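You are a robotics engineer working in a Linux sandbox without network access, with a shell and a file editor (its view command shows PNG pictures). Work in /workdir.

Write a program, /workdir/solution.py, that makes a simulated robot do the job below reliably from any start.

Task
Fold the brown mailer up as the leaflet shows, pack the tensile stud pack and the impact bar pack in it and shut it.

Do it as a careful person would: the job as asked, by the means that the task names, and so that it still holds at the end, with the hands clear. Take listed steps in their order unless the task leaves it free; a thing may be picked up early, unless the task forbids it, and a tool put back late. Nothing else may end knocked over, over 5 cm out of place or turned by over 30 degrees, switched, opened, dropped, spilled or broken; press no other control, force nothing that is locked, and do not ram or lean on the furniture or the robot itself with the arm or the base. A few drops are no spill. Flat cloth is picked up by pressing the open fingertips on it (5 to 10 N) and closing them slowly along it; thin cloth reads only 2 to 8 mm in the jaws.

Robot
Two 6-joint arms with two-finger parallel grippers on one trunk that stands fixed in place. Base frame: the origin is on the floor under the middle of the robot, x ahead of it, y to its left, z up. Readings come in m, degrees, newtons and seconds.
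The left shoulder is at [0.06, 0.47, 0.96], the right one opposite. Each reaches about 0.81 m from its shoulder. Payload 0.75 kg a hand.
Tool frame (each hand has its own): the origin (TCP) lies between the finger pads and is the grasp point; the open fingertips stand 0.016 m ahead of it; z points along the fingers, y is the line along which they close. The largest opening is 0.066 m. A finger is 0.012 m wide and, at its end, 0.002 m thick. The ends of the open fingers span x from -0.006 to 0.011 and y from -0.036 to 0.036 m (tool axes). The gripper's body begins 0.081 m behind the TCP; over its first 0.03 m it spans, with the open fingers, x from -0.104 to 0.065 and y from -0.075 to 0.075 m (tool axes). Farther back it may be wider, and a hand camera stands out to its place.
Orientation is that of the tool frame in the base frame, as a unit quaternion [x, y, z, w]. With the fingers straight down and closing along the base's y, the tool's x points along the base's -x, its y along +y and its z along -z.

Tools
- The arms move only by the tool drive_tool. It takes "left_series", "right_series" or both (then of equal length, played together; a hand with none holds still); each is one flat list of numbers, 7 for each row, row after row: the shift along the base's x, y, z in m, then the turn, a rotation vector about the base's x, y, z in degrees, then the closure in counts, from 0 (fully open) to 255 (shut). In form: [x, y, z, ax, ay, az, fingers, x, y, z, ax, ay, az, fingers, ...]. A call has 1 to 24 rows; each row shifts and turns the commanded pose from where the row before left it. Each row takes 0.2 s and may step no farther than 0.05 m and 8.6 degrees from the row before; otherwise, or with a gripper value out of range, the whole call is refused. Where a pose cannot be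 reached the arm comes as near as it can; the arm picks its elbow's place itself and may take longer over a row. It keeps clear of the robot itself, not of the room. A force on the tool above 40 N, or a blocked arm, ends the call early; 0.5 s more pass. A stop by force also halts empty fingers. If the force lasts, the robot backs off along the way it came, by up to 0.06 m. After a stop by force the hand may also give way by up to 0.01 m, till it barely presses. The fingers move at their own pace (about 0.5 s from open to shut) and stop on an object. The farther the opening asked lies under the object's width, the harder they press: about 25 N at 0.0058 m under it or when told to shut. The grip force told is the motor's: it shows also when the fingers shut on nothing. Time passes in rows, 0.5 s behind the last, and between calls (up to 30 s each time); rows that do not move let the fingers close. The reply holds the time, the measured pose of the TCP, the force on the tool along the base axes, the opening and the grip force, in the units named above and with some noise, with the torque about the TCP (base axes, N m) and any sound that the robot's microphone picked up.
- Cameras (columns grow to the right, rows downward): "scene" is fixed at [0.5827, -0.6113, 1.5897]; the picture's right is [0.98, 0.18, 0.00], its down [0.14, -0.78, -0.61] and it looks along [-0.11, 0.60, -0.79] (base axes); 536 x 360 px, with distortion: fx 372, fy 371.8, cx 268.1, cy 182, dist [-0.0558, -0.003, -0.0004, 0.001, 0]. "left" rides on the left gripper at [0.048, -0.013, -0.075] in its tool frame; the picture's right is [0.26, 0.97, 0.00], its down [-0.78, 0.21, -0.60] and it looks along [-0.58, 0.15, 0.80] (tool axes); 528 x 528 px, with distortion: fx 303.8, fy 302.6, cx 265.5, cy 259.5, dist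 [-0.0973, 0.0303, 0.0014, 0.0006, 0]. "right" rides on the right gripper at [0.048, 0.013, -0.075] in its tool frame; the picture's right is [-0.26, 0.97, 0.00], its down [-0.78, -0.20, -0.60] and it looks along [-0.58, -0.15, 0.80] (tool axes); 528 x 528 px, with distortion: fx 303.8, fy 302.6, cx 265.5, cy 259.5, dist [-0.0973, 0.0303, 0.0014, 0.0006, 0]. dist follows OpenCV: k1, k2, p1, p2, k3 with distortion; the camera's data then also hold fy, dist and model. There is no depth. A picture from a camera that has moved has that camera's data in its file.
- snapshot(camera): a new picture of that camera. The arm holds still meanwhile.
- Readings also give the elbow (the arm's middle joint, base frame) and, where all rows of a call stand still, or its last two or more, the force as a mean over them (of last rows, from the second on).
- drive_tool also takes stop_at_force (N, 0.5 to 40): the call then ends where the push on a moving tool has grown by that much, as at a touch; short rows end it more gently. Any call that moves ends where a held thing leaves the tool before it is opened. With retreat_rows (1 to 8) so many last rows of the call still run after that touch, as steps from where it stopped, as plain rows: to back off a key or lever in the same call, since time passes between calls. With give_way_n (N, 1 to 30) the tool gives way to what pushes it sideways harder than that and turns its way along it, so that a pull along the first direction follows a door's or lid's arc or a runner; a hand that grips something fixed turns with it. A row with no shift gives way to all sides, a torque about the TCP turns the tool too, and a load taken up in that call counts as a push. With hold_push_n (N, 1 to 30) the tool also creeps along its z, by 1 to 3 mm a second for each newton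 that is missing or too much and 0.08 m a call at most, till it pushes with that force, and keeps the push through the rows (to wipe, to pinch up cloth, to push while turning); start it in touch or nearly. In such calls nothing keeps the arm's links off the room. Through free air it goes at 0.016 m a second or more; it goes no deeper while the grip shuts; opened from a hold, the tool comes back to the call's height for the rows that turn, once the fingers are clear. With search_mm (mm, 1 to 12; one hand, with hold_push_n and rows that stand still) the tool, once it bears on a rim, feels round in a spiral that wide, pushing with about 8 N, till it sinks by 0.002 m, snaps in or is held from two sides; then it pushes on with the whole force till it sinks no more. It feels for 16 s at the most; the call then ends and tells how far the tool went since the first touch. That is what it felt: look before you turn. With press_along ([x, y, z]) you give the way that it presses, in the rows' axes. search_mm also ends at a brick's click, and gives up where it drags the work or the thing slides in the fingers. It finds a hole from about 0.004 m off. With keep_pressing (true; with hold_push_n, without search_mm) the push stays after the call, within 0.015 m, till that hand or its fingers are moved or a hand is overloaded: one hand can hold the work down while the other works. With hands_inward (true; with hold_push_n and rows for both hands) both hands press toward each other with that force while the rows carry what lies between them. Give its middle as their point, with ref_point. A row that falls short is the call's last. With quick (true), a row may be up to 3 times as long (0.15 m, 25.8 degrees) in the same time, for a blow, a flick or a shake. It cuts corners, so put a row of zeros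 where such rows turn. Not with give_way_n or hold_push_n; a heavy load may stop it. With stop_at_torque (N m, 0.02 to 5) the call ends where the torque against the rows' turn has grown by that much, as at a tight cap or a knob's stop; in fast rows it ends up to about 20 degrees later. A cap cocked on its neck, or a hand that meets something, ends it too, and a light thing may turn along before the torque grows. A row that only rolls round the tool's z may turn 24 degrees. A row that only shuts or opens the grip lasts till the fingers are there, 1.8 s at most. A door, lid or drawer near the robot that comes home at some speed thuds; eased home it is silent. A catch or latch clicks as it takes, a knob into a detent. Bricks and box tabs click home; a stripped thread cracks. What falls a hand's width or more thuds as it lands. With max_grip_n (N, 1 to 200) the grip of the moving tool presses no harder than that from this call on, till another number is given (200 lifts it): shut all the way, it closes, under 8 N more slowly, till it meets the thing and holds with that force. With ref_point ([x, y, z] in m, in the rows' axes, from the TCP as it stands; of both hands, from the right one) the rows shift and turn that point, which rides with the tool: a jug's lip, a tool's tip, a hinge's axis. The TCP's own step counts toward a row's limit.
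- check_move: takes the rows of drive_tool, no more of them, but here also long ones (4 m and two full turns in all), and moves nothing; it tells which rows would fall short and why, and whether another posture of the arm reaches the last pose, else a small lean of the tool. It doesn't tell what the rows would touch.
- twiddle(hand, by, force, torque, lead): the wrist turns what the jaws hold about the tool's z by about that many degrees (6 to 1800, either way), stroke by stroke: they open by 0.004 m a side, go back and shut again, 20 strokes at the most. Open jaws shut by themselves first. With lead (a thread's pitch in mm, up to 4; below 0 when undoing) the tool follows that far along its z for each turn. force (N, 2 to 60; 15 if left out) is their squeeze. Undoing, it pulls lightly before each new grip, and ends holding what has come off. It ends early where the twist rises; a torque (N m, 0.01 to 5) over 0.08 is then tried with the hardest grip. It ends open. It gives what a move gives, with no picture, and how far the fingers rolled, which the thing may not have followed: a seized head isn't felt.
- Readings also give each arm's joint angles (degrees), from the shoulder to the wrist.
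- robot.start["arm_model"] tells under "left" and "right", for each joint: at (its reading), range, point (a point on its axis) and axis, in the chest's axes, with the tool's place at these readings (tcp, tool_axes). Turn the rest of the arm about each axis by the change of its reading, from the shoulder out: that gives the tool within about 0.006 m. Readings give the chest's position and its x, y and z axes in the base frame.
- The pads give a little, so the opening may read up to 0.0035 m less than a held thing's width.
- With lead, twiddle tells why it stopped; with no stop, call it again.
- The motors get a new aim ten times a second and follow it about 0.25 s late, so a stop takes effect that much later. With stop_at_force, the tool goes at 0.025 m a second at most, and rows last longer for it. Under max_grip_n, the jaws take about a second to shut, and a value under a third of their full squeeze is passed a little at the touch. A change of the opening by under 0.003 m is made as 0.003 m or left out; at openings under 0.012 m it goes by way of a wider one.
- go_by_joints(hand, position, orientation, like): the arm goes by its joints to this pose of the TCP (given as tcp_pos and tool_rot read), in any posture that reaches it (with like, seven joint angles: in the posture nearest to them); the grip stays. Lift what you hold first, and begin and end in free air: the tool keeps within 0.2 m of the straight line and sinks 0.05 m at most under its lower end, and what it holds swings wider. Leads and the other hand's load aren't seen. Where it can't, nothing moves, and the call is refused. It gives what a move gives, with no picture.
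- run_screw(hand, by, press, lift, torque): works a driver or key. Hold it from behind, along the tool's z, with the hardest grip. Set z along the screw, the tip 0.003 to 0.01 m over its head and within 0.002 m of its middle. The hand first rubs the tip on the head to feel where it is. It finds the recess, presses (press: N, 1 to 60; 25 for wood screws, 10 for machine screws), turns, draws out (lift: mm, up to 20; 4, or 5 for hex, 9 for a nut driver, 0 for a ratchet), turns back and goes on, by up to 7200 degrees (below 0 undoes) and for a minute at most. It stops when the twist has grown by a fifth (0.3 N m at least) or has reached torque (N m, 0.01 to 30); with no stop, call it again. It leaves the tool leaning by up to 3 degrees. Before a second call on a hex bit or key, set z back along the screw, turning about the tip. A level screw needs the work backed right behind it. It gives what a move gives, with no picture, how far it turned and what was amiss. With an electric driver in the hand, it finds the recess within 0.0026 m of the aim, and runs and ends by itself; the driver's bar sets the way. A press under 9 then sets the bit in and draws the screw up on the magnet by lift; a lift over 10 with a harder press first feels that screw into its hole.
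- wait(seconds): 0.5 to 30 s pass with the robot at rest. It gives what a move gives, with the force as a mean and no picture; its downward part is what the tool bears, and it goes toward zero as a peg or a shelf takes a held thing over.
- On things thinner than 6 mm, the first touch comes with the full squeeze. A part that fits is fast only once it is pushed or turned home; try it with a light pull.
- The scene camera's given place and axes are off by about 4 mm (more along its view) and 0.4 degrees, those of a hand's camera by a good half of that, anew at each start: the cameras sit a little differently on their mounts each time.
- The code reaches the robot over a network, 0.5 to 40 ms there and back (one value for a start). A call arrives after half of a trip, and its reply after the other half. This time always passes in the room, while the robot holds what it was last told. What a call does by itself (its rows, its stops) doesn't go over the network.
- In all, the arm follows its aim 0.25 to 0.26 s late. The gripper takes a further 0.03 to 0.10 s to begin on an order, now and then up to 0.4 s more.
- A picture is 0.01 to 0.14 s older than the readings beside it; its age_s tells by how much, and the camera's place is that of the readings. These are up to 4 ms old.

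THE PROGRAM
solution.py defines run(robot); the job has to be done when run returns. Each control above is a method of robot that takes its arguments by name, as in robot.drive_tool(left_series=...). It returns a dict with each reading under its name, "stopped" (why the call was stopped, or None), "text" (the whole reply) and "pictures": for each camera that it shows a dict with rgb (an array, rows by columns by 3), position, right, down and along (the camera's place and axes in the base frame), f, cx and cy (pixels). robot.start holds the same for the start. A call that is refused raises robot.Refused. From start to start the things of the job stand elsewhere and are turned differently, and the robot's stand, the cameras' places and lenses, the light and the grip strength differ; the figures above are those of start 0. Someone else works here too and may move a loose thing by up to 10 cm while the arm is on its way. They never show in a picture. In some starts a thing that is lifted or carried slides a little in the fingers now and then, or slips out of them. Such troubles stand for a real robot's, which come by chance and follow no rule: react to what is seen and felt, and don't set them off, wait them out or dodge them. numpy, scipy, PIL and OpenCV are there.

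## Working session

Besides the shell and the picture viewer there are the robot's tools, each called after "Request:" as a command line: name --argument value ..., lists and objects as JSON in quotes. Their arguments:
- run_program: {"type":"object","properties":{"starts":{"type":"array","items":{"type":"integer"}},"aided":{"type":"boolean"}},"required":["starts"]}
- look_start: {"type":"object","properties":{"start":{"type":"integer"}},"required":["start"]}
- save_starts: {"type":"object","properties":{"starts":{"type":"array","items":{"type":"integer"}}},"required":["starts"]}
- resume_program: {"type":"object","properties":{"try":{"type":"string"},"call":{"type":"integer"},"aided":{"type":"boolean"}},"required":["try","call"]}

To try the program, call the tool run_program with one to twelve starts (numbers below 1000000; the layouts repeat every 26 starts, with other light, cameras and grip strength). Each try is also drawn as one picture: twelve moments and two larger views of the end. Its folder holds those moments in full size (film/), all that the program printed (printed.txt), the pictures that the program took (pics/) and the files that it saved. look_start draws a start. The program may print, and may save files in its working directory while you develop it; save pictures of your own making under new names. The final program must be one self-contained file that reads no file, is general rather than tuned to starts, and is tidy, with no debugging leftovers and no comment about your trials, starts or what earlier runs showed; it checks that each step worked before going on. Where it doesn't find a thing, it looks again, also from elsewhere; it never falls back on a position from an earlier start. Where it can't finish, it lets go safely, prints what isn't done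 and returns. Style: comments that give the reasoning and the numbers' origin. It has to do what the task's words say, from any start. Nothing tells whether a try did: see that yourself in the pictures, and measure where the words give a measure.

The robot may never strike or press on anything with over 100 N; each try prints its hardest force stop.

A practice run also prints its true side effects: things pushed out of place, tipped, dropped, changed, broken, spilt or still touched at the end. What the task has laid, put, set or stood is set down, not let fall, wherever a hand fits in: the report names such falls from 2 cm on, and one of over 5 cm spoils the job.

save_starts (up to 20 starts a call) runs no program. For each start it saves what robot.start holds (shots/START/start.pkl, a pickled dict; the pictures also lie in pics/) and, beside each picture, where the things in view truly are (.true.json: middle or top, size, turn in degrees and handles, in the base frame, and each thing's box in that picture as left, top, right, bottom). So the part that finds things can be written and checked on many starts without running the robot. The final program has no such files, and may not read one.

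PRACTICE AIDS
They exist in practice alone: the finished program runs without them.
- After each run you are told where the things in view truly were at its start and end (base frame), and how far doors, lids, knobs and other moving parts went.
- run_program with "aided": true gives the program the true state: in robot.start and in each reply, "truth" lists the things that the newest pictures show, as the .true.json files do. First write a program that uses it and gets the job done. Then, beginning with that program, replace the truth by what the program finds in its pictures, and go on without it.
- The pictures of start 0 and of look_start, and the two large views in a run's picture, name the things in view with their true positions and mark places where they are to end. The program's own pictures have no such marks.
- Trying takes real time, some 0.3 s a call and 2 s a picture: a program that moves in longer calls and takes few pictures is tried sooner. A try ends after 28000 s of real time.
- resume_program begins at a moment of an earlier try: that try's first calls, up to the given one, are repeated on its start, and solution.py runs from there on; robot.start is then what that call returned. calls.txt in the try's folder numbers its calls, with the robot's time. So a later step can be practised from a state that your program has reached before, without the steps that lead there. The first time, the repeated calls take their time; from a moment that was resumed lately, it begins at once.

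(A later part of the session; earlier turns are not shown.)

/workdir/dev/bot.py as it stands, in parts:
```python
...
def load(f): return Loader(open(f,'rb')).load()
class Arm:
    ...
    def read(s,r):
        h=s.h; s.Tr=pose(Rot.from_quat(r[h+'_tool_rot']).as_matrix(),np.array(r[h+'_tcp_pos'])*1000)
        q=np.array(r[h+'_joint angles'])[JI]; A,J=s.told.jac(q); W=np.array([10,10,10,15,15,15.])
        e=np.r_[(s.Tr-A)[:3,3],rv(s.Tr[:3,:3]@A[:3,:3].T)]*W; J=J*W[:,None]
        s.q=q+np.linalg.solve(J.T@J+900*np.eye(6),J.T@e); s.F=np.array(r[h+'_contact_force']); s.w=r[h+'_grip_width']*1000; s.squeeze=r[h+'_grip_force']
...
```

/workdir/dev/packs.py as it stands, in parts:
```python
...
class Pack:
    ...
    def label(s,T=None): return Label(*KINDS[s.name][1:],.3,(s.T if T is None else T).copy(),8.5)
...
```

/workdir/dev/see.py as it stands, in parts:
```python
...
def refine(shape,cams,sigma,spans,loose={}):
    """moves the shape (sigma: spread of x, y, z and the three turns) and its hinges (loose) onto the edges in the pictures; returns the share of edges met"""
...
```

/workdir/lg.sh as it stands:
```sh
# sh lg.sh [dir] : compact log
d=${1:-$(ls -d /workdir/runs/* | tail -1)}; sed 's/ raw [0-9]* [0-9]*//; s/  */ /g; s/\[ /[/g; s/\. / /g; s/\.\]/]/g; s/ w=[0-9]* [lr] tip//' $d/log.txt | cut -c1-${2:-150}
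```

```bash
cd /workdir && for n in 154 141; do echo "#### $n"; awk '/===== ten 0/{f=1} f' runs/109_start$n/log.txt | cut -c1-220 | head -45; done
```

```text
#### 154
===== ten 0
  see ten 0 0.89 0.99 [ 619. -236.  748.] 60.0 0 err [ 2.3 -4.6 -1.5] 0.1 in box [294. 246.   7.] -32
  see imp 0 1.00 1.00 [ 573. -179.  748.] -19.0 0 err [ 2.4 -3.1 -1.6] -0.7 in box [235. 202.   7.] 69
move in tensile stud pack 30 {'finger': 1, 'body': 3} [363.  47. 751.] -89
  held 1.00 102 66 [-1.   0.   0.5] [ 0.2 -0.1 -0.1] ('true', array([-1.2,  4.6,  1. ]), 0)
653 grip w=42 r tip [290.6 247.4   6.1] err [-2.   0.8  0.7] P [ 0.3  0.  -1.1] raw 2 12 box [-2. -5. -0.] -88.0 0
  held 1.00 94 42 [ 0.2 -0.2  0.8] [ 0.5 -0.3  0.3] ('true', array([-1.9,  4. ,  0.7]), 0)
STOP 656 stopped in row 5 (right hand): the held thing left the tool; 0 24 [array([ 3., -2.,  3.]), array([-1., -1.,  0.])]
FAILED line 1290, in <lambda> line 1217, in fetch line 1191, in carry line 544, in go line 230, in go line 203, in drive
  off aim left [-1.  0. -1.] 0.6 lost
  off aim right [-2. -1. -2.] 0.5 lost
670 look 0.84 452 err [1.8 4.4] -0.8 {}
MARK ten call 670 t 1296
===== ten 1
  see ten 0 0.08 0.32 [ 187. -840.    8.] -78.0 180 err [262.  489.6 738.5] -2.0 in box [ 882. -207. -733.] 10
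  see ten 1 0.10 0.41 [ 187. -840.    8.] -78.0 180 err [264.9 553.7 738.5] -5.6 in box [ 882. -207. -733.] 10
travel right {'mount': -35}
travel right {'mount': -17, 'body': 0}
  see ten 2 0.24 0.38 [ 187. -840.    8.] -78.0 180 err [ 326.8 1247.8  740.5] 33.1 in box [ 870. -284. -733.] 5
  board 1.00 61 [ 0.3 -0.7] [0.4 0.5 0.3]
  see ten 3 0.26 0.38 [ 187. -840.    8.] -78.0 180 err [312.5 943.4 738.5] -57.6 in box [ 870. -284. -733.] 5
  board 0.00 44 [-2.4  2.6] [1.1 0.7 0.7]
  see ten 4 0.02 0.00 [ 187. -840.    8.] -78.0 180 err [297.8 711.  738.5] 56.3 in box [ 870. -284. -733.] 5
  see ten 5 0.22 0.33 [ 187. -840.    8.] -78.0 180 err [ 67.1 940.5 738.5] 32.7 in box [ 870. -284. -733.] 5
  board 1.00 60 [0.3 0.3] [0.4 0.5 0.3]
  see ten 6 0.26 0.38 [ 187. -840.    8.] -78.0 180 err [300.3 931.2 738.5] -57.6 in box [ 870. -284. -733.] 5
FAILED line 1290, in <lambda> line 1209, in fetch line 1168, in see_pack
706 look 0.84 494 err [2.8 5. ] -0.8 {}
MARK ten call 706 t 1372
===== ten 2
  board 0.77 53 [-0.3 -1.3] [0.4 0.6 0.3]
  see ten 0 0.15 0.29 [ 187. -840.    8.] -78.0 180 err [292.1 913.4 738.5] -57.4 in box [ 870. -284. -733.] 5
  board 0.91 57 [-0.4  1.2] [0.4 0.5 0.3]
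  see ten 1 0.27 0.38 [ 187. -840.    8.] -78.0 180 err [298.9 932.1 738.5] -57.5 in box [ 870. -284. -733.] 5
travel right {'mount': -35}
travel right {'mount': -13, 'body': 10}
  see ten 2 0.32 0.38 [ 187. -840.    8.] -78.0 180 err [ 32.3 972.3 738.5] 32.5 in box [ 870. -284. -733.] 5
  board 0.85 55 [-0.2 -1.1] [0.3 0.5 0.3]
  see ten 3 0.03 0.00 [ 187. -840.    8.] -78.0 180 err [484.4 920.  738.5] -35.8 in box [ 870. -284. -733.] 5
  board 0.72 54 [-0.8  1.8] [0.7 0.6 0.5]
  see ten 4 0.01 0.00 [ 187. -840.    8.] -78.0 180 err [246.5 745.4 738.5] -30.3 in box [ 870. -284. -733.] 5
  board 0.00 66 [112.6 -11.5] [7.8 2.1 1.1]
  see ten 5 0.20 0.47 [ 187. -840.    8.] -78.0 180 err [ 165.8 1019.4  740.5] 84.1 in box [ 870. -284. -733.] 5
  board 0.76 54 [ 1.1 -1.4] [0.3 0.5 0.3]
  see ten 6 0.04 0.00 [ 187. -840.    8.] -78.0 180 err [477.9 907.3 738.5] -42.7 in box [ 870. -284. -733.] 5
#### 141
===== ten 0
  board 0.80 46 [0.4 0.4] [0.5 0.4 0.4]
  see ten 0 0.08 0.00 [ 815. -240.    8.] -173.0 0 err [-350.2  124.1  738.5] -51.8 in box [ 342.  426. -733.] -87
  board 0.87 54 [ 2.2 -1.2] [0.4 0.2 0.2]
  see ten 1 0.20 0.40 [ 815. -240.    8.] -173.0 0 err [-304.1  274.4  738.6] 38.0 in box [ 342.  426. -733.] -87
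travel right {'mount': -35}
travel right {'mount': -13, 'body': 9}
  see ten 2 0.33 0.38 [ 815. -240.    8.] -173.0 0 err [-589.9  363.6  738.5] -52.0 in box [ 342.  426. -733.] -87
  board 0.74 50 [-0.2  1. ] [0.4 0.3 0.3]
  see ten 3 0.05 0.00 [ 815. -240.    8.] -173.0 0 err [-96.2 224.6 738.5] -39.7 in box [ 342.  426. -733.] -87
  board 1.00 41 [-0.6  1.7] [0.5 0.6 0.5]
  see ten 4 0.28 0.38 [ 815. -240.    8.] -173.0 0 err [-249.9  355.6  738.5] 38.1 in box [ 342.  426. -733.] -87
  see ten 5 0.30 0.39 [ 815. -240.    8.] -173.0 0 err [-563.7  341.7  738.5] -51.9 in box [ 342.  426. -733.] -87
  board 0.75 53 [-1.8 -2.7] [0.4 0.3 0.3]
  see ten 6 0.05 0.00 [ 815. -240.    8.] -173.0 0 err [-211.    32.3  738.5] 17.3 in box [ 342.  426. -733.] -87
FAILED line 1290, in <lambda> line 1209, in fetch line 1168, in see_pack
732 look 0.88 432 err [0.6 1.4] -0.0 {}
MARK ten call 732 t 1482
===== ten 1
  board 0.73 51 [-0.2  1.7] [0.4 0.4 0.3]
  see ten 0 0.27 0.38 [ 815. -240.    8.] -173.0 0 err [-307.   282.3  738.5] 38.1 in box [ 342.  426. -733.] -87
  board 0.86 51 [ 0.2 -1.1] [0.5 0.3 0.3]
  see ten 1 0.05 0.00 [ 815. -240.    8.] -173.0 0 err [-193.    44.3  738.5] 18.3 in box [ 342.  426. -733.] -87
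travel right {'mount': -35}
travel right {'mount': -13, 'body': 9}
  see ten 2 0.32 0.38 [ 815. -240.    8.] -173.0 0 err [-590.8  364.7  738.5] -52.1 in box [ 342.  426. -733.] -87
  board 0.76 50 [2.3 0.2] [0.4 0.3 0.3]
  see ten 3 0.05 0.00 [ 815. -240.    8.] -173.0 0 err [-336.4  125.2  738.5] -82.9 in box [ 342.  426. -733.] -87
  board 1.00 41 [-0.2  1.7] [0.5 0.5 0.5]
  see ten 4 0.28 0.38 [ 815. -240.    8.] -173.0 0 err [-299.7  305.4  738.5] 38.0 in box [ 342.  426. -733.] -87
  see ten 5 0.30 0.39 [ 815. -240.    8.] -173.0 0 err [-564.7  343.   738.5] -51.8 in box [ 342.  426. -733.] -87
  board 0.79 52 [-1.6 -2. ] [0.4 0.3 0.3]
  see ten 6 0.05 0.00 [ 815. -240.    8.] -173.0 0 err [-216.8   33.7  738.5] 11.3 in box [ 342.  426. -733.] -87
FAILED line 1290, in <lambda> line 1209, in fetch line 1168, in see_pack
767 look 0.87 423 err [0.6 1.1] 0.1 {}
MARK ten call 767 t 1550
===== ten 2
  board 0.76 50 [-0.3  1.1] [0.4 0.3 0.3]
  see ten 0 0.27 0.38 [ 815. -240.    8.] -173.0 0 err [-309.8  279.2  738.5] 37.9 in box [ 342.  426. -733.] -87
  board 0.78 51 [-0.1 -1. ] [0.4 0.3 0.3]
  see ten 1 0.05 0.00 [ 815. -240.    8.] -173.0 0 err [-215.3   37.7  738.5] 14.3 in box [ 342.  426. -733.] -87
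travel right {'mount': -35}
travel right {'mount': -13, 'body': 9}
  off aim right [-5.  3. -3.] 0.1 
  see ten 2 0.32 0.38 [ 815. -240.    8.] -173.0 0 err [-588.   361.5  738.5] -52.0 in box [ 342.  426. -733.] -87
```

```bash
cd /workdir && head -42 runs/109_start141/log.txt | cut -c1-200; echo; awk '/===== ready ten 0/{f=1} f' runs/109_start135/log.txt | cut -c1-200 | head -24; echo;  awk '/===== ten 0/{f=1} f' runs/109_start155/log.txt | cut -c1-200 | head -14; grep -n -A7 -B2 '^656\|^655' runs/109_start154/calls.txt | cut -c1-200 | head -24
```

```text
mat [398. 269.] -45 board 0.99 [607. -87.] 112
views 18 unmoved 0.96 [ 0.06 -0.01]
cal [1.2 2.  2.2] [357.4 146.  742.4] -77.6 [2.4 0.  1. ]
   left [ 0.2 -0.7 -0.4 -0.4 -0.4  0.6] [-0.7  0.5 -0. ] [0.  0.8 0. ]
   right [-0.3  0.6 -0.5  0.4  0.6 -4.2] [ 0.6 -0.2 -0.1] [ 0.2 -0.1  0. ]
mat [398. 249.] -45 board 0.99 [ 607. -103.] 112
  board 0.75 51 [-0.7  1.2] [0.4 0.3 0.3]
  see ten 0 0.68 0.43 [649. -82. 756.] -69.0 0 err [ 0.4 -2.8  1.4] 0.0 in box [284. 240.  15.] 9
  board 0.84 43 [-1.9  0.1] [0.5 0.4 0.4]
  see ten 1 0.97 0.92 [649. -82. 756.] -69.0 0 err [ 0.4 -1.4  1.2] 0.2 in box [284. 240.  15.] 9
  board 0.65 51 [-0.3  0.8] [0.4 0.4 0.3]
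  see imp 0 0.74 0.93 [ 559. -116.  756.] -69.0 0 err [ 1.2 -1.7  1.4] 0.2 in box [299. 145.  15.] 9
88 look 0.92 778 err [0.3 2.1] 0.3 {}
MARK ready imp call 88 t 182
===== ready imp 0
  board 0.82 50 [ 2.1 -0.2] [0.4 0.4 0.4]
  see imp 0 0.87 0.83 [ 559. -116.  756.] -69.0 0 err [ 1.5 -2.4  1.3] 0.3 in box [299. 145.  15.] 9
  board 0.78 49 [-1.9 -1.7] [0.5 0.4 0.3]
  see ten 0 0.86 0.76 [649. -82. 756.] -69.0 0 err [ 0.6 -2.7  1.3] 0.4 in box [284. 240.  15.] 9
move in impact bar pack 45 {'finger': 4, 'body': 1} [362.  19. 751.] 5
DONE ready imp {'back': 0, 'lid': 0, 'front': 0}
MARK ready ten call 95 t 192
===== ready ten 0
  board 0.73 49 [-0.2  0.4] [0.5 0.4 0.4]
  see ten 0 0.84 0.76 [649. -82. 756.] -69.0 0 err [ 0.6 -2.6  1.3] 0.3 in box [284. 240.  15.] 9
  board 0.88 51 [1.9 1. ] [0.4 0.4 0.3]
  see imp 0 0.86 0.88 [ 559. -116.  756.] -69.0 0 err [ 1.1 -1.7  1.3] 0.3 in box [299. 145.  15.] 9
move nudge tensile stud pack 72 {'limit': 3, 'wrist': 10, 'body': 1} [ 644. -350.  757.] 66
105 above w=0 r tip [215.8 235.9  32.8] err [ 0.4  0.6 -0.8] P [-0.3  0.4  0.3] raw 4 15 box [-0. -2. -1.] -78.0 0
106 on w=0 r tip [225.7 238.3  17.4] err [ 6.4  2.4 -0.2] P [ 2.2 -3.8 -1.1] raw 3 17 box [-0. -2. -1.] -78.0 0
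109 nudged w=0 r tip [501.7 219.3   9.7] err [ 5.9 -4.2 -6.1] P [ 0.1  1.6 -0.7] raw 3 13 box [-0. -2. -1.] -78.0 0
  see ten 0 0.04 0.00 [ 747. -201.  748.] -30.0 0 err [-128.7  -90.8   -0.5] -14.7 in box [421. 311.   7.] 48
  see ten 1 0.06 0.00 [ 747. -201.  748.] -30.0 0 err [-115.2  -98.8   -0.5] -14.7 in box [421. 311.   7.] 48
travel right {'mount': -35}
travel right {'mount': -13}
  see ten 2 0.67 0.59 [ 747. -201.  748.] -30.0 0 err [ 0.2 -3.5 -0.5] 2.5 in box [421. 311.   7.] 48
  board 0.86 50 [-0.2  0.1] [0.4 0.4 0.3]
  see imp 0 0.86 1.00 [ 559. -117.  756.] -69.0 0 err [ 1.2 -1.1  1.3] 0.3 in box [300. 145.  15.] 9
move nudge tensile stud pack 80 {'limit': 1, 'wrist': 3, 'body': 12} [ 742. -265.  747.] -162
128 above w=0 r tip [365.7 299.6  28.2] err [0.1 0.5 0.4] P [-0.1  0.1 -2.4] raw 1 17 box [-0. -2. -1.] -78.0 0
129 on w=0 r tip [367.6 296.1   9.6] err [-1.1 -0.5 -2.1] P [ 0.7  1.5 -1.4] raw 2 17 box [-0. -2. -1.] -78.0 0
130 nudged w=0 r tip [461.2 242.1   4.3] err [ 6.3  0.5 -2.4] P [ 0.2  1.5 -1.1] raw 1 19 box [-0. -2. -1.] -78.0 0

===== ready ten 0
  board 0.88 49 [-0.5 -0.3] [0.5 0.3 0.3]
  see ten 0 0.84 0.77 [616. -81. 756.] -97.0 0 err [-3.9  0.8  1.3] -0.1 in box [393.  54.  15.] -51
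  see imp 0 0.87 1.00 [ 543. -221.  748.] -140.0 0 err [-3.8  0.5 -0.6] -0.1 in box [443. -96.   7.] 86
move aside tensile stud pack 15 {'limit': 7, 'body': 11} [ 620. -260.  746.] 60
  held 0.43 44 66 [-1.1 -3.2 -0.7] [2.4 0.4 0.4] ('true', array([ 5. ,  2.4, -0.7]), 0)
FAILED line 1290, in <lambda> line 1217, in fetch line 1185, in carry line 742, in need
178 look 0.94 679 err [-2.1 -2.5] -0.5 {}
MARK ready ten call 178 t 303
===== ready ten 1
  board 0.63 57 [ 0.1 -0.6] [0.4 0.4 0.3]
  see ten 0 0.76 0.72 [616. -81. 756.] -97.0 0 err [-4.2 -1.1  1.4] -0.1 in box [393.  54.  15.] -51
  see imp 0 0.91 1.00 [ 543. -221.  748.] -140.0 0 err [-3.8  0.1 -0.7] -0.2 in box [443. -96.   7.] 86
move aside tensile stud pack 15 {'limit': 8, 'body': 10} [ 620. -260.  746.] 60
  held 0.43 44 66 [-0.9 -2.1 -0.5] [1.6 0.8 0.3] ('true', array([ 5.1,  3.2, -0.9]), 0)
FAILED line 1290, in <lambda> line 1217, in fetch line 1185, in carry line 742, in need
200 look 0.94 682 err [-2.2 -2.5] -0.4 {}
GAVE UP ready ten {'lid': 0, 'back': 0, 'front': 0}
MARK loosen call 200 t 334
===== loosen 0
position loosen [(265, 155, -42)]
plan shift left 14 {}
plan shift right 4 {}
203 glance 0.94 459 487 [-0.3  0.2] -0.1

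===== ten 0
  board 0.92 49 [ 0.4 -0.5] [0.5 0.4 0.3]
  see ten 0 0.71 0.64 [ 632. -233.  748.] -141.0 0 err [ 4.3  7.3 -1.5] 1.0 in box [309. 221.   7.] -55
  see ten 1 1.00 1.00 [ 632. -233.  748.] -141.0 0 err [ 4.1  6.5 -1.5] 1.0 in box [309. 221.   7.] -55
  board 0.89 47 [-0.2  0.5] [0.4 0.4 0.3]
  see imp 0 0.99 1.00 [ 536. -146.  756.] -101.0 0 err [2.9 5.9 0.3] 0.7 in box [216. 131.  15.] -15
move in tensile stud pack 43 {'reach': 10, 'limit': 7, 'finger': 4, 'body': 1} [386.  64. 751.] -85
  held 0.93 95 66 [-0.3  0.6  0.6] [ 0.3  0.4 -0. ] ('true', array([-3.9, -7.1,  0.9]), 0)
  off aim right [ 4.  1. 10.] 1.2 
  off aim right [ 4.  1. 10.] 1.0 
  off aim right [4. 1. 9.] 1.0 
  off aim right [4. 1. 9.] 1.1 
FAILED line 1290, in <lambda> line 1217, in fetch line 1187, in carry line 742, in need
652 look 0.86 456 err [-4.3  0.8] 1.2 {}
653-653 1276.3 s drive_tool
654-654 1277.5 s drive_tool
655:655 1277.5 s snapshot
656:656 1279.6 s drive_tool
657-657 1280.5 s drive_tool
658-658 1281.2 s drive_tool
659-659 1283.0 s drive_tool
660-660 1283.7 s drive_tool
661-661 1285.0 s drive_tool
662-662 1286.7 s drive_tool
663-663 1287.7 s go_by_joints
```

View /workdir/runs/109_start141/pics/000_scene.png

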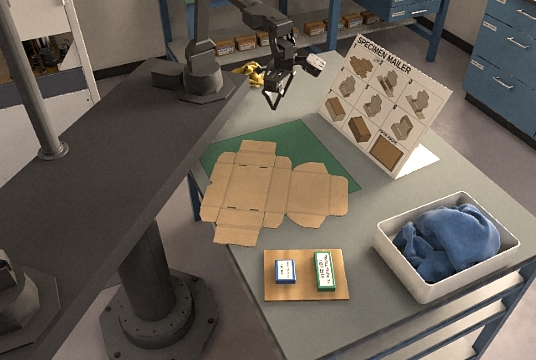

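```bash
cd /workdir && for n in 137 143 152 154; do echo "## $n"; grep -B5 -A9 -E 'STOP .*held thing' runs/109_start$n/log.txt | grep -E 'move |held|grip|STOP|see |over|down' | cut -c1-170; done; ls runs/109_start154 | head -20 | tr '\n' ' '; ls runs/109_start154/pics | sed -n '1,400p' | grep -E '^(65|66|67)' | tr '\n' ' '; head -c 600 runs/109_start154/printed.txt
```

```text
## 137
  see imp 0 1.00 0.99 [ 565. -243.  748.] -81.0 0 err [-4.5  1.6 -1.7] 0.1 in box [313. 165.   7.] 5
move in tensile stud pack 33 {'finger': 4, 'body': 5} [369.  59. 751.] -86
  held 0.86 88 66 [ 1.8  0.8 -1.9] [ 0.1  0.7 -0. ] ('true', array([ 3.3, -1.6,  1.8]), 0)
623 grip w=42 r tip [209.7 205.3  13.4] err [ 0.   1.5 -1.6] P [ 0.6 -1.4  1.1] raw 2 3 box [ 1.  4. -0.] -86.0 0
  held 0.18 16 40 [ 0.5 -1.8 -0. ] [0.1 0.  0.2] ('true', array([  0.2,  -0.4, -27.1]), 0)
STOP 626 stopped in row 1 (right hand): the held thing left the tool; 0 27 [array([-1.,  0., -1.]), array([-8., -6.,  2.])]
  see ten 0 0.93 0.82 [ 593. -139.  756.] -166.0 0 err [-2.9  1.3  0.3] 0.0 in box [211. 200.  15.] -80
## 143
  see imp 0 0.79 0.81 [ 575. -194.  756.] 29.0 0 err [5.2 4.5 0.9] 0.3 in box [377. 162.  15.] -83
move aside tensile stud pack 1 {} [ 500. -260.  746.] 120
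  held 0.82 84 66 [-0.4 -0.3 -2.2] [ 0.3  0.8 -0.2] ('true', array([-3.7, -3.7,  1.3]), 0)
129 grip w=42 r tip [281.9 151.4  15.6] err [-0.3 -0.2  1.1] P [ 1.1 -3.8  2.8] raw 2 13 box [ 1. -3. -1.] -68.0 0
  held 0.23 20 42 [-2.5 -2.1 -0. ] [ 0.2 -0.3  0.1] ('true', array([ -3.7,  -2.6, -25.5]), 0)
STOP 132 stopped in row 1 (right hand): the held thing left the tool; 0 19 [array([-2.,  1., -1.]), array([-12., -10.,   2.])]
  see ten 0 0.92 0.95 [ 526. -112.  756.] 29.0 0 err [4.  2.6 0.8] 0.8 in box [283. 148.  15.] -83
  see imp 0 0.78 0.81 [ 575. -194.  756.] 29.0 0 err [4.5 3.7 0.9] 0.2 in box [377. 162.  15.] -83
move aside tensile stud pack 1 {} [ 500. -260.  746.] 120
  held 0.82 84 66 [ 0.6  1.  -2.1] [ 0.2  0.7 -0.1] ('true', array([-4.5, -3.6,  1.3]), 0)
160 grip w=42 r tip [283.3 150.4  13.7] err [-0.2  1.5 -0.6] P [-0.6  2.3 -2.7] raw 2 11 box [ 1. -3. -1.] -68.0 0
  held 0.88 81 42 [ 0.1 -0.1 -2.2] [0.1 0.1 0. ] ('true', array([-4.1, -3.9,  1.8]), 0)
STOP 163 stopped in row 6 (right hand): the held thing left the tool; 0 19 [array([-2.,  2., -1.]), array([-1., -1.,  1.])]
## 152
  see imp 0 0.95 1.00 [ 589. -170.  756.] -78.0 0 err [-8.3 -3.7  0.3] -0.4 in box [257. 193.  15.] 8
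move in impact bar pack 11 {'finger': 5, 'body': 11} [354.  39. 751.] 4
  held 1.00 72 66 [ 0.1  1.4 -0.5] [-0.8 -0.1 -0.2] ('true', array([8.2, 2.4, 0.2]), 0)
666 grip w=48 r tip [255.3 194.3  14.3] err [-1.1  1.3 -0.8] P [ 0.4 -0.6  0. ] raw 2 3 box [-2.  8. -0.] -86.0 0
  held 0.94 60 49 [ 0.8 -0.3 -2.6] [-1.2 -3.   0. ] ('true', array([ 10.4,   3.6, -16.8]), 8)
STOP 669 stopped in row 2 (right hand): the held thing left the tool; 0 30 [array([-0., -1., -1.]), array([2., 2., 1.])]
  see imp 0 0.76 0.76 [ 589. -171.  756.] -78.0 0 err [-8.4 -3.4  0.4] -0.1 in box [258. 192.  15.] 8
move in impact bar pack 10 {'finger': 5, 'body': 11} [355.  39. 751.] 4
STOP 790 stopped in row 4 (right hand): the held thing left the tool; 0 6 [array([ 2., -1.,  1.]), array([1., 2., 2.])]
## 154
560 down w=36 r tip [62.3 -1.5 15.4] err [-3.7 -1.5  3.4] P [0.8 0.2 0.3] raw 11 14 box [-3. -4. -0.] -89.0 0 outerR=89.7 topR=98.4 innerR=51.1 front=86.3 back=86.8
STOP 561 stopped in row 1 (right hand): the held thing left the tool; 0 2 [array([ 1., -1.,  2.]), array([2., 3., 1.])]
  see imp 0 1.00 1.00 [ 573. -179.  748.] -19.0 0 err [ 2.4 -3.1 -1.6] -0.7 in box [235. 202.   7.] 69
move in tensile stud pack 30 {'finger': 1, 'body': 3} [363.  47. 751.] -89
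  held 1.00 102 66 [-1.   0.   0.5] [ 0.2 -0.1 -0.1] ('true', array([-1.2,  4.6,  1. ]), 0)
653 grip w=42 r tip [290.6 247.4   6.1] err [-2.   0.8  0.7] P [ 0.3  0.  -1.1] raw 2 12 box [-2. -5. -0.] -88.0 0
  held 1.00 94 42 [ 0.2 -0.2  0.8] [ 0.5 -0.3  0.3] ('true', array([-1.9,  4. ,  0.7]), 0)
STOP 656 stopped in row 5 (right hand): the held thing left the tool; 0 24 [array([ 3., -2.,  3.]), array([-1., -1.,  0.])]
  see ten 0 0.08 0.32 [ 187. -840.    8.] -78.0 180 err [262.  489.6 738.5] -2.0 in box [ 882. -207. -733.] 10
  see ten 1 0.10 0.41 [ 187. -840.    8.] -78.0 180 err [264.9 553.7 738.5] -5.6 in box [ 882. -207. -733.] 10
cal.pkl calls.txt film film.png held_117.pkl held_124.pkl held_129.pkl held_170.pkl held_174.pkl held_179.pkl held_647.pkl held_655.pkl log.txt look_107.pkl look_210.pkl look_234.pkl look_241.pkl look_270.pkl look_290.pkl look_317.pkl 655_left.json 655_left.png 656_scene.json 656_scene.png 676_left.json 676_left.png 677_right.json 677_right.png 678_scene.json 678_scene.png 
```

```bash
cd /workdir && echo '## 155'; awk '/===== ready ten 0/{f=1} /===== loosen/{f=0} f' runs/109_start155/log.txt | cut -c1-170 | grep -v board; for n in 148 146 135; do echo "## $n"; awk '/^mat/{f=1} /===== ready/{f=0} f' runs/109_start$n/log.txt | cut -c1-170 | grep -vE 'see |left|right \[|views|cal'; done
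```

```text
## 155
===== ready ten 0
  see ten 0 0.88 0.89 [ 572. -138.  756.] 135.0 0 err [3.6 5.7 0.4] 1.0 in box [306.  25.  15.] 11
  see imp 0 0.58 0.72 [640. -70. 756.] 135.0 0 err [1.4 7.4 0.6] 1.0 in box [288. 119.  15.] 11
move aside tensile stud pack 30 {'reach': 0, 'limit': 3} [ 620. -240.  746.] 40
  held 1.00 102 66 [ 0.1 -0.1 -0.8] [ 0.2  0.1 -0. ] ('true', array([-3.7, -5.6,  0.4]), 0)
101 grip w=44 r tip [287.9  21.6  15.8] err [ 0.3 -1.1 -0. ] P [ 0.1  0.6 -1.5] raw 2 14 box [ 3. -2. -0.] -56.0 0
  held 0.33 28 43 [ 5.7 -1.   0.9] [3.7 1.3 4.6] ('true', array([-6.7, -1.6, -5. ]), 14)
107 over w=42 r tip [421.3   3.1  39.4] err [0.4 0.7 0.5] P [ 0.1  1.1 -1.5] raw 2 16 box [ 3. -2. -0.] -56.0 0
  held 0.16 15 42 [-0.8  0.9 -0. ] [-0.1 -0.   1.4] ('true', array([-6.2, -7.6, -6.1]), 18)
110 down w=42 r tip [420.2   4.2   8.4] err [-0.7  1.7  3.9] P [ 0.4  1.1 -2.7] raw 2 13 box [ 3. -2. -0.] -56.0 0
  see ten 0 0.71 0.65 [ 632. -233.  748.] -141.0 0 err [ 4.2  7.  -1.4] 1.0 in box [419.  22.   7.] -85
  see ten 1 0.91 1.00 [ 632. -233.  748.] -141.0 0 err [ 4.3  6.5 -1.4] 1.0 in box [419.  22.   7.] -85
move in tensile stud pack 30 {'finger': 4, 'body': 0} [373.  51. 751.] -85
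DONE ready ten {'back': 0, 'front': 0, 'lid': 0}
MARK ready imp call 119 t 208
===== ready imp 0
  see imp 0 0.61 0.79 [640. -69. 756.] 135.0 0 err [2.1 5.9 0.5] 0.9 in box [287. 120.  15.] 11
  see ten 0 0.93 0.93 [ 632. -233.  748.] -141.0 0 err [ 4.1  7.4 -1.5] 1.0 in box [419.  22.   7.] -85
move nudge impact bar pack 185 {'reach': 9, 'limit': -1, 'wrist': 6} [ 620. -118.  757.] -179
131 above w=0 r tip [258.6 160.   39.5] err [-0.6  0.   0.9] P [ 0.2 -2.6  0.2] raw 3 21 box [ 3. -2. -0.] -56.0 0
132 on w=0 r tip [260.1 155.9  18.9] err [ 0.2 -0.2 -3.6] P [ 0.5 -5.7  1.5] raw 1 20 box [ 3. -2. -0.] -56.0 0
133 nudged w=0 r tip [281.2  79.   19.2] err [4.7 2.  2.4] P [ 0.2  4.9 -6.7] raw 1 16 box [ 3. -2. -0.] -56.0 0
  see imp 0 0.61 0.65 [ 612. -124.  756.] 172.0 0 err [3.1 6.7 0.5] 0.7 in box [317.  66.  15.] 48
  see imp 1 0.93 0.93 [ 612. -124.  756.] 172.0 0 err [2.9 6.5 0.4] 0.7 in box [317.  66.  15.] 48
  see ten 0 0.99 1.00 [ 632. -233.  748.] -141.0 0 err [ 4.1  7.1 -1.5] 1.0 in box [419.  22.   7.] -85
move aside impact bar pack 7 {} [ 540. -140.  756.] 80
  held 0.67 48 66 [ 0.4  0.3 -1.4] [ 0.   0.7 -0.1] ('true', array([-3.3, -6.8,  1. ]), 0)
155 grip w=50 r tip [318.   68.3  16.5] err [0.9 0.4 0.6] P [-0.2 -2.   0.6] raw 1 14 box [ 3. -2. -0.] -56.0 0
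  off aim right [-4. -1. -8.] 0.9 
  held 1.00 63 49 [ 0.6  1.9 -0.7] [ 0.2 -0.1 -0.2] ('true', array([-2.9, -5.8,  0.7]), 1)
161 over w=49 r tip [292.9  -6.5  38.7] err [-0.3  0.6 -0.3] P [ 0.1 -1.2  0.6] raw 1 9 box [ 3. -2. -0.] -56.0 0
  held 0.83 52 49 [ 0.   0.2 -0.3] [-0.   0.1  0.1] ('true', array([-3.3, -6.3,  1.4]), 8)
164 down w=49 r tip [292.9  -6.3  17.3] err [-0.3  0.7  2.7] P [ 0.1  1.6 -1.1] raw 1 10 box [ 3. -2. -0.] -56.0 0
  see imp 0 0.97 1.00 [ 536. -146.  756.] -101.0 0 err [2.8 5.9 0.4] 0.7 in box [293.  -9.  15.] -45
move in impact bar pack 8 {'finger': 4, 'body': 11} [362.  19. 751.] 5
DONE ready imp {'back': 0, 'front': 0, 'lid': 0}
MARK loosen call 170 t 289
## 148
mat [279. 213.] -45 board 1.00 [522. -44.] 53
mat [284. 223.] -45 board 1.00 [525. -38.] 53
  board 0.88 49 [-1.1  0.6] [0.3 0.3 0.3]
  board 0.82 50 [-0.   0.1] [0.3 0.3 0.3]
83 look 0.95 595 err [-2.7  3. ] 0.5 {}
===== room 0
plan board right 58 {'finger': -3}
88 above w=0 r tip [230.2  40.9  19.2] err [ 0.2  0.6 -0.2] P [-0.1  0.  -0.1] raw 4 16 box [ 3. -3. -0.] -45.0 0
89 on w=0 r tip [236.8  41.2   5.1] err [2.8 0.4 1.7] P [ 0.6  2.7 -0.3] raw 3 5 box [ 3. -3. -0.] -45.0 0
90 nudged w=0 r tip [274.4  43.1   1.1] err [ 3.2 -2.6 -2.9] P [ 1.2 -2.9 -0.9] raw 3 13 box [ 3. -3. -0.] -45.0 0
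  board 0.88 48 [ 5.3 -3.5] [0.4 0.4 0.3]
103 look 0.96 617 err [-2.7  2.9] 0.4 {}
room -5 [ 35. -26.]
DONE room {'lid': 0, 'front': 0, 'back': 0}
## 146
mat [307. 257.] -45 board 0.79 [512. -57.] 136
mat [323. 251.] -45 board 0.88 [528. -59.] 136
  board 1.00 46 [-10.3   5.1] [0.4 0.4 0.4]
  board 0.98 47 [-0.1 -0.2] [0.4 0.4 0.3]
83 look 0.91 621 err [0.2 1.1] -0.1 {}
===== room 0
plan board right 10 {'finger': 4}
88 above w=0 r tip [234.7 -12.4  18.7] err [ 0.5  0.9 -0. ] P [-0.   0.3 -0.5] raw 4 17 box [-0. -1. -1.] -34.0 0
89 on w=0 r tip [240.8 -17.    1.3] err [ 2.6 -3.  -1.5] P [ 1.1  0.9 -0.5] raw 2 14 box [-0. -1. -1.] -34.0 0
90 nudged w=0 r tip [279.2 -21.9   3.6] err [ 3.3 -1.   0.8] P [ 1.4  2.4 -2.9] raw 3 17 box [-0. -1. -1.] -34.0 0
  board 1.00 50 [5.  3.7] [0.3 0.3 0.3]
  board 0.98 45 [0.3 0.6] [0.4 0.4 0.3]
  board 0.86 51 [-0.5 -1.1] [0.4 0.4 0.3]
106 look 0.93 616 err [0.1 0.9] -0.1 {}
room -1 [ 31. -23.]
DONE room {'lid': 0, 'back': 0, 'front': 0}
## 135
mat [357. 217.] -45 board 0.94 [572. -77.] 83
mat [353. 217.] -45 board 0.94 [567. -76.] 84
  board 0.81 53 [-1.7  3.7] [0.3 0.4 0.3]
  board 0.92 49 [ 0.5 -0.6] [0.5 0.4 0.3]
  board 0.67 51 [-0.7 -0.2] [0.5 0.3 0.4]
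87 look 0.95 670 err [-2.1 -2.4] -0.4 {}
===== room 0
plan board right 103 {'reach': 8, 'limit': 2, 'finger': 0, 'body': 6}
92 above w=0 r tip [299.3  95.1  20.3] err [0.3 0.2 0.1] P [-0.1 -2.4  0.3] raw 3 9 box [ 2.  2. -1.] -46.0 0
93 on w=0 r tip [304.2  90.9   3.4] err [ 2.2 -0.4 -0.2] P [ 0.7  1.1 -1.3] raw 2 23 box [ 2.  2. -1.] -46.0 0
94 nudged w=0 r tip [324.8  67.4   6. ] err [1.6 2.  3.8] P [ 0.7  1.  -3.2] raw 2 22 box [ 2.  2. -1.] -46.0 0
  board 0.84 44 [ 3.5 37.1] [0.4 0.3 0.3]
  board 0.91 46 [ 0.1 -1.6] [0.5 0.3 0.4]
  board 1.00 43 [0.9 1. ] [0.4 0.5 0.4]
110 look 0.94 666 err [-2.2 -2.3] -0.4 {}
room -3 [-0. -0.]
===== room 1
plan board right 100 {'reach': 8, 'limit': 2, 'finger': 0, 'body': 6}
115 above w=0 r tip [298.5  94.2  20.1] err [-0.4  0.4 -0.2] P [-0.  -2.8  0.4] raw 2 18 box [ 2.  2. -1.] -46.0 0
116 on w=0 r tip [306.8  89.8   3.8] err [ 5.  -0.5  0.2] P [0.2 0.8 0.4] raw 3 22 box [ 2.  2. -1.] -46.0 0
117 nudged w=0 r tip [326.1  65.1   6.1] err [3.1 0.4 3.9] P [ 0.5 -1.1 -1.3] raw 2 21 box [ 2.  2. -1.] -46.0 0
  board 0.93 44 [ 4.  34.9] [0.4 0.3 0.3]
130 look 0.96 672 err [-2.3 -2.4] -0.3 {}
room -1 [-0. -2.]
GAVE UP room {'lid': 0, 'back': 0, 'front': 0}
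```

```bash
cd /workdir && ls runs/109_start154/film; ls runs/109_start154/pics | grep png | tail -75 | head -24 | tr '\n' ' '; d=runs/109_start154/pics; python - <<'E'
import cv2,numpy as np,glob
d='/workdir/runs/109_start154/pics/'
F=sorted(glob.glob(d+'6[5-7]*png')); print(F[:14])
I=[cv2.imread(f) for f in F if 'left' not in f][:6]
I=[cv2.resize(i,(536,400)) for i in I]
cv2.imwrite('/workdir/view/m.png',np.vstack([np.hstack(I[:3]),np.hstack(I[3:6])]))
E
```

```text
00_0s.png
01_103s.png
02_249s.png
03_491s.png
04_697s.png
05_854s.png
06_1031s.png
07_1106s.png
08_1112s.png
09_1240s.png
10_1393s.png
11_1521s.png
491_scene.png 498_left.png 499_scene.png 517_left.png 518_scene.png 534_left.png 535_right.png 536_scene.png 540_right.png 541_scene.png 564_right.png 565_scene.png 574_right.png 575_scene.png 585_scene.png 587_right.png 588_scene.png 590_scene.png 592_right.png 593_scene.png 595_scene.png 597_right.png 598_scene.png 622_left.png ['/workdir/runs/109_start154/pics/655_left.png', '/workdir/runs/109_start154/pics/656_scene.png', '/workdir/runs/109_start154/pics/676_left.png', '/workdir/runs/109_start154/pics/677_right.png', '/workdir/runs/109_start154/pics/678_scene.png']Traceback (most recent call last):
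  File "<stdin>", line 6, in <module>
    return _nx.concatenate(arrs, 1, dtype=dtype, casting=casting)
           ~~~~~~~~~~~~~~~^^^^^^^^^^^^^^^^^^^^^^^^^^^^^^^^^^^^^^^
ValueError: need at least one array to concatenate
```

View /workdir/view/m.png

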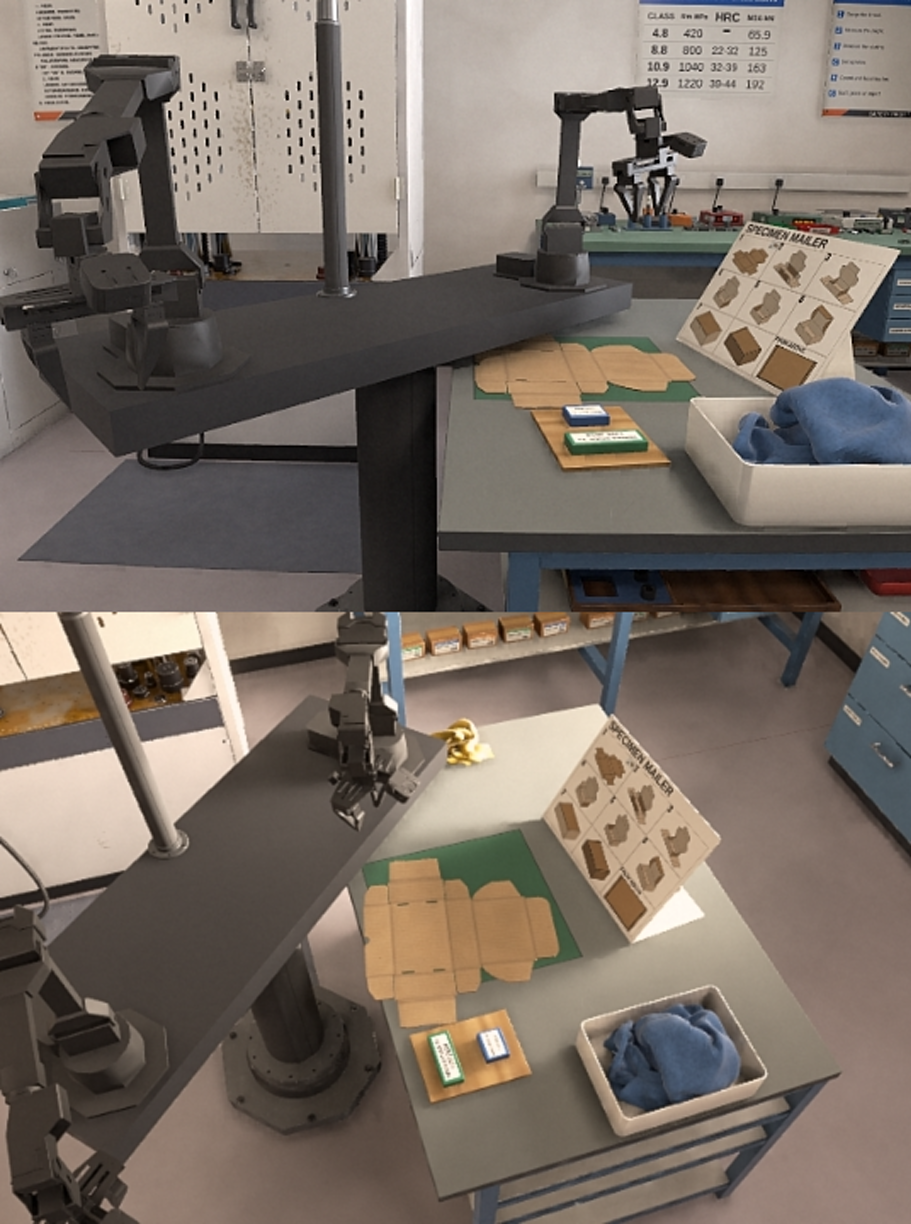

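```bash
cd /workdir && echo '## 133'; awk '/===== imp 0/{f=1} f' runs/109_start133/log.txt | grep -vE 'board|see |MARK|held|grip|over|down' | cut -c1-190 | head -42; echo '## 148'; awk '/===== wings 0/{f=1} f' runs/109_start148/log.txt | grep -vE 'MARK' | cut -c1-180 | sed 's/raw [0-9]* [0-9]* //; s/wing[LR]=[-0-9.?]* //g' | head -44
```

```text
## 133
===== imp 0
move in impact bar pack 9 {'finger': 5, 'body': 11} [352.   9. 751.] 5
DONE imp {'lid': -18, 'back': 89, 'front': 89}
===== wings 0
800 look 0.93 452 err [-2.9 -2.1] -0.2 {}
plan wing left 8 {}
plan wing right 1 {}
807 glance 0.96 282 294 [0.  0.5] 0.0
809 pinched w=2 l tip [-115.8   87.7  133.8] err [-0.8 -2.2 -3.8] P [-0.4 -0.1  1.3] raw 8 6 box [ 3.  2. -0.] -85.0 0 wingL=-1.1 wingR=1.1 lid=-17.5 back=89.3 tuck=0.6
811 up w=2 l tip [-115.2   68.7  140.3] err [-0.2 -0.3 -1.6] P [ 1.7  1.8 -1.5] raw 14 7 box [3. 2. 1.] -85.0 1 wingL=-1.4 wingR=1.1 lid=-6.2 back=90.2 tuck=0.6
817 pinched w=2 r tip [118.7  68.7 140.3] err [-1.3  1.3  0.3] P [-0.7  0.6 -2.6] raw 7 3 box [3. 3. 2.] -84.0 1 wingL=-2.1 wingR=1.4 lid=-6.0 back=90.4? tuck=0.6
823 L free w=14 l tip [-131.2  -43.9  179.4] err [ 0.1 -0.1  1.4] P [-1.1 -0.3 -1.2] raw 8 6 box [ 2.  3. -0.] -85.0 0 wingL=87.5 wingR=89.8 lid=44.4 back=91.3 tuck=0.6
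plan lid left 2 {}
830 R free w=14 r tip [131.5 -47.6 170.1] err [ 0.3 -0.9 -0.4] P [ 2.1 -1.9  3.4] raw 11 9 box [ 2.  3. -0.] -85.0 0 wingL=87.5 wingR=87.5 lid=44.7 back=91.3 tuck=0.6
841 look 0.91 452 err [-3.2 -2.7] 0.2 {'lid': (52, 1), 'tuck': (1, 1), 'wingL': (88, -39), 'wingR': (88, -48)}
===== wings 1
847 look 0.93 471 err [-2.9 -3. ] 0.1 {'wingL': (88, -38), 'wingR': (88, -48)}
plan wing left 31 {'plate': 7, 'body': 14}
plan wing right 4 {}
853 glance 0.94 330 350 [-0.2 -0.7] 0.2
856 pinched w=0 l tip [-104.   -18.1   90.6] err [0.9 1.2 0.7] P [ 0.6  0.  -0.7] raw 3 4 box [ 1. 14. -0.] -91.0 0 wingL=87.9 wingR=87.9 lid=52.5 back=91.2 tuck=0.6
858 up w=0 l tip [-103.4   42.1  144.2] err [1.5 1.  1.6] P [-1.4 -1.4  0.2] raw 10 3 box [ 2. 14. -0.] -91.0 0 wingL=61.7 wingR=52.7 lid=15.3 back=89.9 tuck=-1.6
  off aim right [ 2. -2.  7.] 0.6 
  off aim right [ 4. -1.  5.] 0.7 
864 pinched w=0 r tip [104.4  42.1 136.9] err [-4.1 -2.6 -5.6] P [ 2.6 -1.   4.2] raw 6 7 box [-1. 17.  1.] -92.0 0 wingL=63.3 wingR=57.4 lid=17.6 back=88.7 tuck=-2.9
870 L free w=14 l tip [-131.2  -47.4  176.9] err [ 0.2 -0.5  0.8] P [ 1.1  1.  -0.4] raw 9 2 box [-3. 22. -0.] -92.0 0 wingL=87.2 wingR=87.2 lid=42.6 back=90.2 tuck=-1.4
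plan lid left 2 {}
  off aim right [-3.  0. -6.] 0.7 
880 R free w=14 r tip [130.6 -51.8 165.3] err [-0.7 -3.  -5.9] P [ 2.2 -0.5  2. ] raw 13 11 box [-4. 22. -0.] -92.0 0 wingL=88.0 wingR=88.0 lid=56.8 back=91.3 tuck=-1.3
892 look 0.90 450 err [-2.6 -3.6] 0.2 {'lid': (57, 1), 'tuck': (-1, -4), 'wingL': (88, -36), 'wingR': (88, -60)}
===== wings 2
898 look 0.91 446 err [-2.1 -3.6] -0.2 {'tuck': (-1, -4), 'wingL': (88, -35), 'wingR': (88, -60)}
plan wing left 243 {'plate': 10, 'body': 10}
plan wing right 3 {}
907 glance 0.93 315 340 [-0.6  0.5] -0.1
912 pinched w=11 l tip [-104.2  -23.1   84.7] err [-0.5 -0.3  2.2] P [-1.1 -1.6  1.4] raw 4 2 box [-9.  6. -0.] -98.0 0 wingL=87.8 wingR=87.9 lid=53.6 back=90.8 tuck=-1.3
914 up w=3 l tip [-105.3   39.5  142. ] err [-1.6  1.2 -0.3] P [-2.9 -4.8  3.5] raw 10 2 box [-7. 13. -0.] -106.0 0 wingL=68.9 wingR=51.3 lid=14.2 back=90.3 tuck=-1.3
  pinch 0 0.1
  pinch 0 0.1
  pinch 0 0.1
922 pinched w=0 r tip [117.1  44.3 140.9] err [ 1.1 -0.7  0.7] P [-0.9  0.7 -0.2] raw 7 6 box [-7. 12. -0.] -106.0 0 wingL=68.8 wingR=51.3 lid=14.6 back=89.7 tuck=-1.3
STOP 924 stopped in row 14 (right hand): the force on the tool passed 24 38 [array([-0.,  2., -2.]), array([-2., -3.,  2.])]
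## 148
===== wings 0
805 look 0.89 515 err [-4.8  0.7] 0.4 {}
plan wing left 8 {}
plan wing right 3 {}
810 glance 0.95 368 387 [-0.6 -0.4] 0.3
812 pinched w=2 l tip [-114.4   95.2  133.2] err [-0.3 -2.1 -2.3] P [-1.  -0.9  1.1] box [ 5. -1. -0.] -87.0 0 lid=-18.2 back=89.4 tuck=0.7
814 up w=2 l tip [-115.5   75.8  139.4] err [-1.4 -2.1 -1.8] P [ 1.2  1.4 -1.3] box [ 4. -1.  1.] -86.0 0 lid=-6.6 back=90.1 tuck=0.7
820 pinched w=2 r tip [120.6  70.2 138.8] err [ 0.6 -0.7 -1. ] P [-1.   1.  -0.5] box [ 3. -1.  1.] -86.0 0 lid=-6.6 back=90.3? tuck=0.7
826 L free w=14 l tip [-136.   -41.3  178.1] err [-4.6  0.4 -1.8] P [-3.4 -5.   5.6] box [ 4.  1. -0.] -86.0 0 lid=42.1 back=91.3 tuck=0.7
plan lid left 2 {}
835 R free w=14 r tip [129.8 -44.4 173.7] err [-1.4  0.5  1.1] P [-0.7  0.7 -1.5] box [ 4.  1. -0.] -86.0 0 lid=42.4 back=91.3 tuck=0.7
838 held w=0 l tip [-8.6 -4.4 95.3] err [ 1.4 -1.5  2.9] P [-1.4 -1.6 -1.7] box [ 3. -1. -0.] -85.0 0 lid=61.7 back=91.3 tuck=0.7
846 look 0.92 470 err [-4.4  0.7] -0.4 {'lid': (47, 1), 'tuck': (1, 1), 'wingL': (88, 3), 'wingR': (88, 0)}
DONE wings {'lid': 47, 'wingL': 88, 'wingR': 88, 'front': 90, 'back': 91}
===== tuck 0
plan tuck right 7 {'finger': 4}
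plan corner right 7 {'finger': 5}
plan stop left 1 {}
854 glance 0.92 296 323 [0.2 0.2] 0.1
855 stop w=0 l tip [-4.9 72.4 42.1] err [0.1 2.  2.1] P [-0.7 -1.  -0.2] box [ 4. -1. -0.] -85.0 0 lid=47.3 back=91.3 tuck=0.7
860 pinched w=2 r tip [ 67.7 -51.1 159.1] err [0.7 1.2 1. ] P [ 1.5 -1.3  0.4] box [ 4. -1. -0.] -85.0 0 lid=46.6 back=91.3 tuck=1.2
862 bent w=4 r tip [ 64.5 -52.6 113.8] err [-2.5 -4.3 -0.6] P [-0.   1.1  1.1] box [ 2.  1. -0.] -85.0 0 lid=49.5 back=91.2 tuck=81.7
871 look 0.99 343 err [-4.9  1. ] -0.2 {'lid': (47, 1), 'tuck': (49, -1)}
872 stop w=0 l tip [-3.7 72.2 41.2] err [1.3 1.8 1.2] P [ 0.4  0.3 -0.5] box [ 5. -1. -0.] -85.0 0 lid=46.7 back=91.2 tuck=49.4
plan corner right 11 {'finger': 5}
875 corner0 0.0 0 w=42 r tip [ -0.6 -54.7 133.5] err [-0.6  1.3  2.2] P [-0.8  0.4 -2.9] box [ 5. -1. -0.] -85.0 0 lid=46.5 back=91.3 tuck=57.5
876 corner1 0.0 0 w=42 r tip [ -0.7 -53.5 118.1] err [-0.7 -1.2 -1.3] P [-4.3  4.6 -6. ] box [ 5. -1. -0.] -85.0 0 lid=49.5 back=91.3 tuck=79.7
877 corner2 0.0 0 w=43 r tip [ -0.7 -43.7 109.3] err [-0.7  1.2 -1. ] P [ 0.6  3.3 -0.4] box [ 5. -1. -0.] -85.0 0 lid=49.8 back=91.3 tuck=108.0
878 corner3 0.0 0 w=43 r tip [ -0.8 -38.7 110.4] err [-0.8 -0.2  2.6] P [2.  3.2 4. ] box [ 4. -2. -0.] -85.0 0 lid=48.4 back=91.3 tuck=116.1
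879 corner4 0.0 0 w=42 r tip [ -1.6 -38.1 105.1] err [-1.6  5.7 11.9] P [-1.5  3.3 -4.5] box [ 4. -2. -0.] -85.0 0 lid=48.3 back=91.3 tuck=120.8
880 corner5 0.0 0 w=43 r tip [ -0.4 -43.2  91.2] err [-0.4  2.8  5.3] P [ 0.2  1.7 -4.8] box [ 5. -4. -0.] -84.0 0 lid=54.9 back=91.3 tuck=123.2
881 corner6 0.0 0 w=43 r tip [  0.6 -44.7  81.2] err [0.6 3.9 2.8] P [-1.5  2.1 -7.1] box [ 5. -4. -0.] -84.0 0 lid=59.7 back=91.3 tuck=125.5
882 corner7 0.0 0 w=43 r tip [  0.7 -46.7  70.4] err [ 0.7  5.3 -0.2] P [ 1.4 -0.5 -4.8] box [ 5. -5. -0.] -84.0 0 lid=65.7 back=91.3 tuck=124.9
883 corner8 0.0 0 w=43 r tip [  2.4 -49.2  63.3] err [ 2.4  5.2 -1.3] P [ 4.2 -3.3 -0.5] box [ 6. -6. -0.] -84.0 0 lid=70.3 back=91.3 tuck=125.1
884 corner9 0.0 0 w=43 r tip [  3.2 -51.3  62.6] err [ 3.2  4.7 -0.1] P [ 0.9 -2.5  0. ] box [ 6. -6. -0.] -84.0 0 lid=70.5 back=91.3 tuck=122.8
886 dwelt w=43 r tip [  3.6 -52.9  62.9] err [3.6 3.1 0.3] P [ 0.4 -1.9 -0.7] box [ 6. -8. -0.] -84.0 0 lid=70.2 back=91.3 tuck=122.1
STOP 887 stopped in row 4 (right hand): the held thing left the tool; 0 6 [array([ 0., -0.,  0.]), array([1., 3., 2.])]
  off aim right [ 3.  0. -3.] 0.9 lost
  off aim left [-4.  0.  1.] 0.2 lost
898 look 0.99 469 err [-5.1  0.6] 0.2 {'lid': (56, 1), 'tuck': (70, -1)}
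===== tuck 1
plan tuck right 18 {'table': 4, 'finger': 4}
plan corner right 7 {'finger': 4}
plan stop left 0 {}
```

```bash
cd /workdir && cat > /tmp/v.py <<'E'
exec(open('/workdir/dev/off.py').read())
import glob
out=[]
for f in sorted(glob.glob('/workdir/runs/109_start135/held_*.pkl'))[2:5]+sorted(glob.glob('/workdir/runs/109_start155/held_*.pkl'))[-1:]:
    cam,name,T=load(f); P=Pack(name,T); L=P.label(); share=refine(L,[cam],(4,4,1.5,3,3,3),(25,16,10,6,3,2)); im=cam.rgb.copy()
    m=L.M[0]
    for u,ok in zip(m['u'],L.met): cv2.circle(im,tuple(u.round().astype(int).tolist()),1,(0,255,0) if ok else (255,0,0),-1)
    print(f,share); out.append(im[...,::-1])
cv2.imwrite('/workdir/view/m.png',np.vstack([np.hstack(out[:2]),np.hstack(out[2:4])]))
E
python /tmp/v.py
```

```text
/workdir/runs/109_start135/held_148.pkl 1.0
/workdir/runs/109_start135/held_168.pkl 0.43137254901960786
/workdir/runs/109_start135/held_190.pkl 0.43137254901960786
/workdir/runs/109_start155/held_96.pkl 1.0
```

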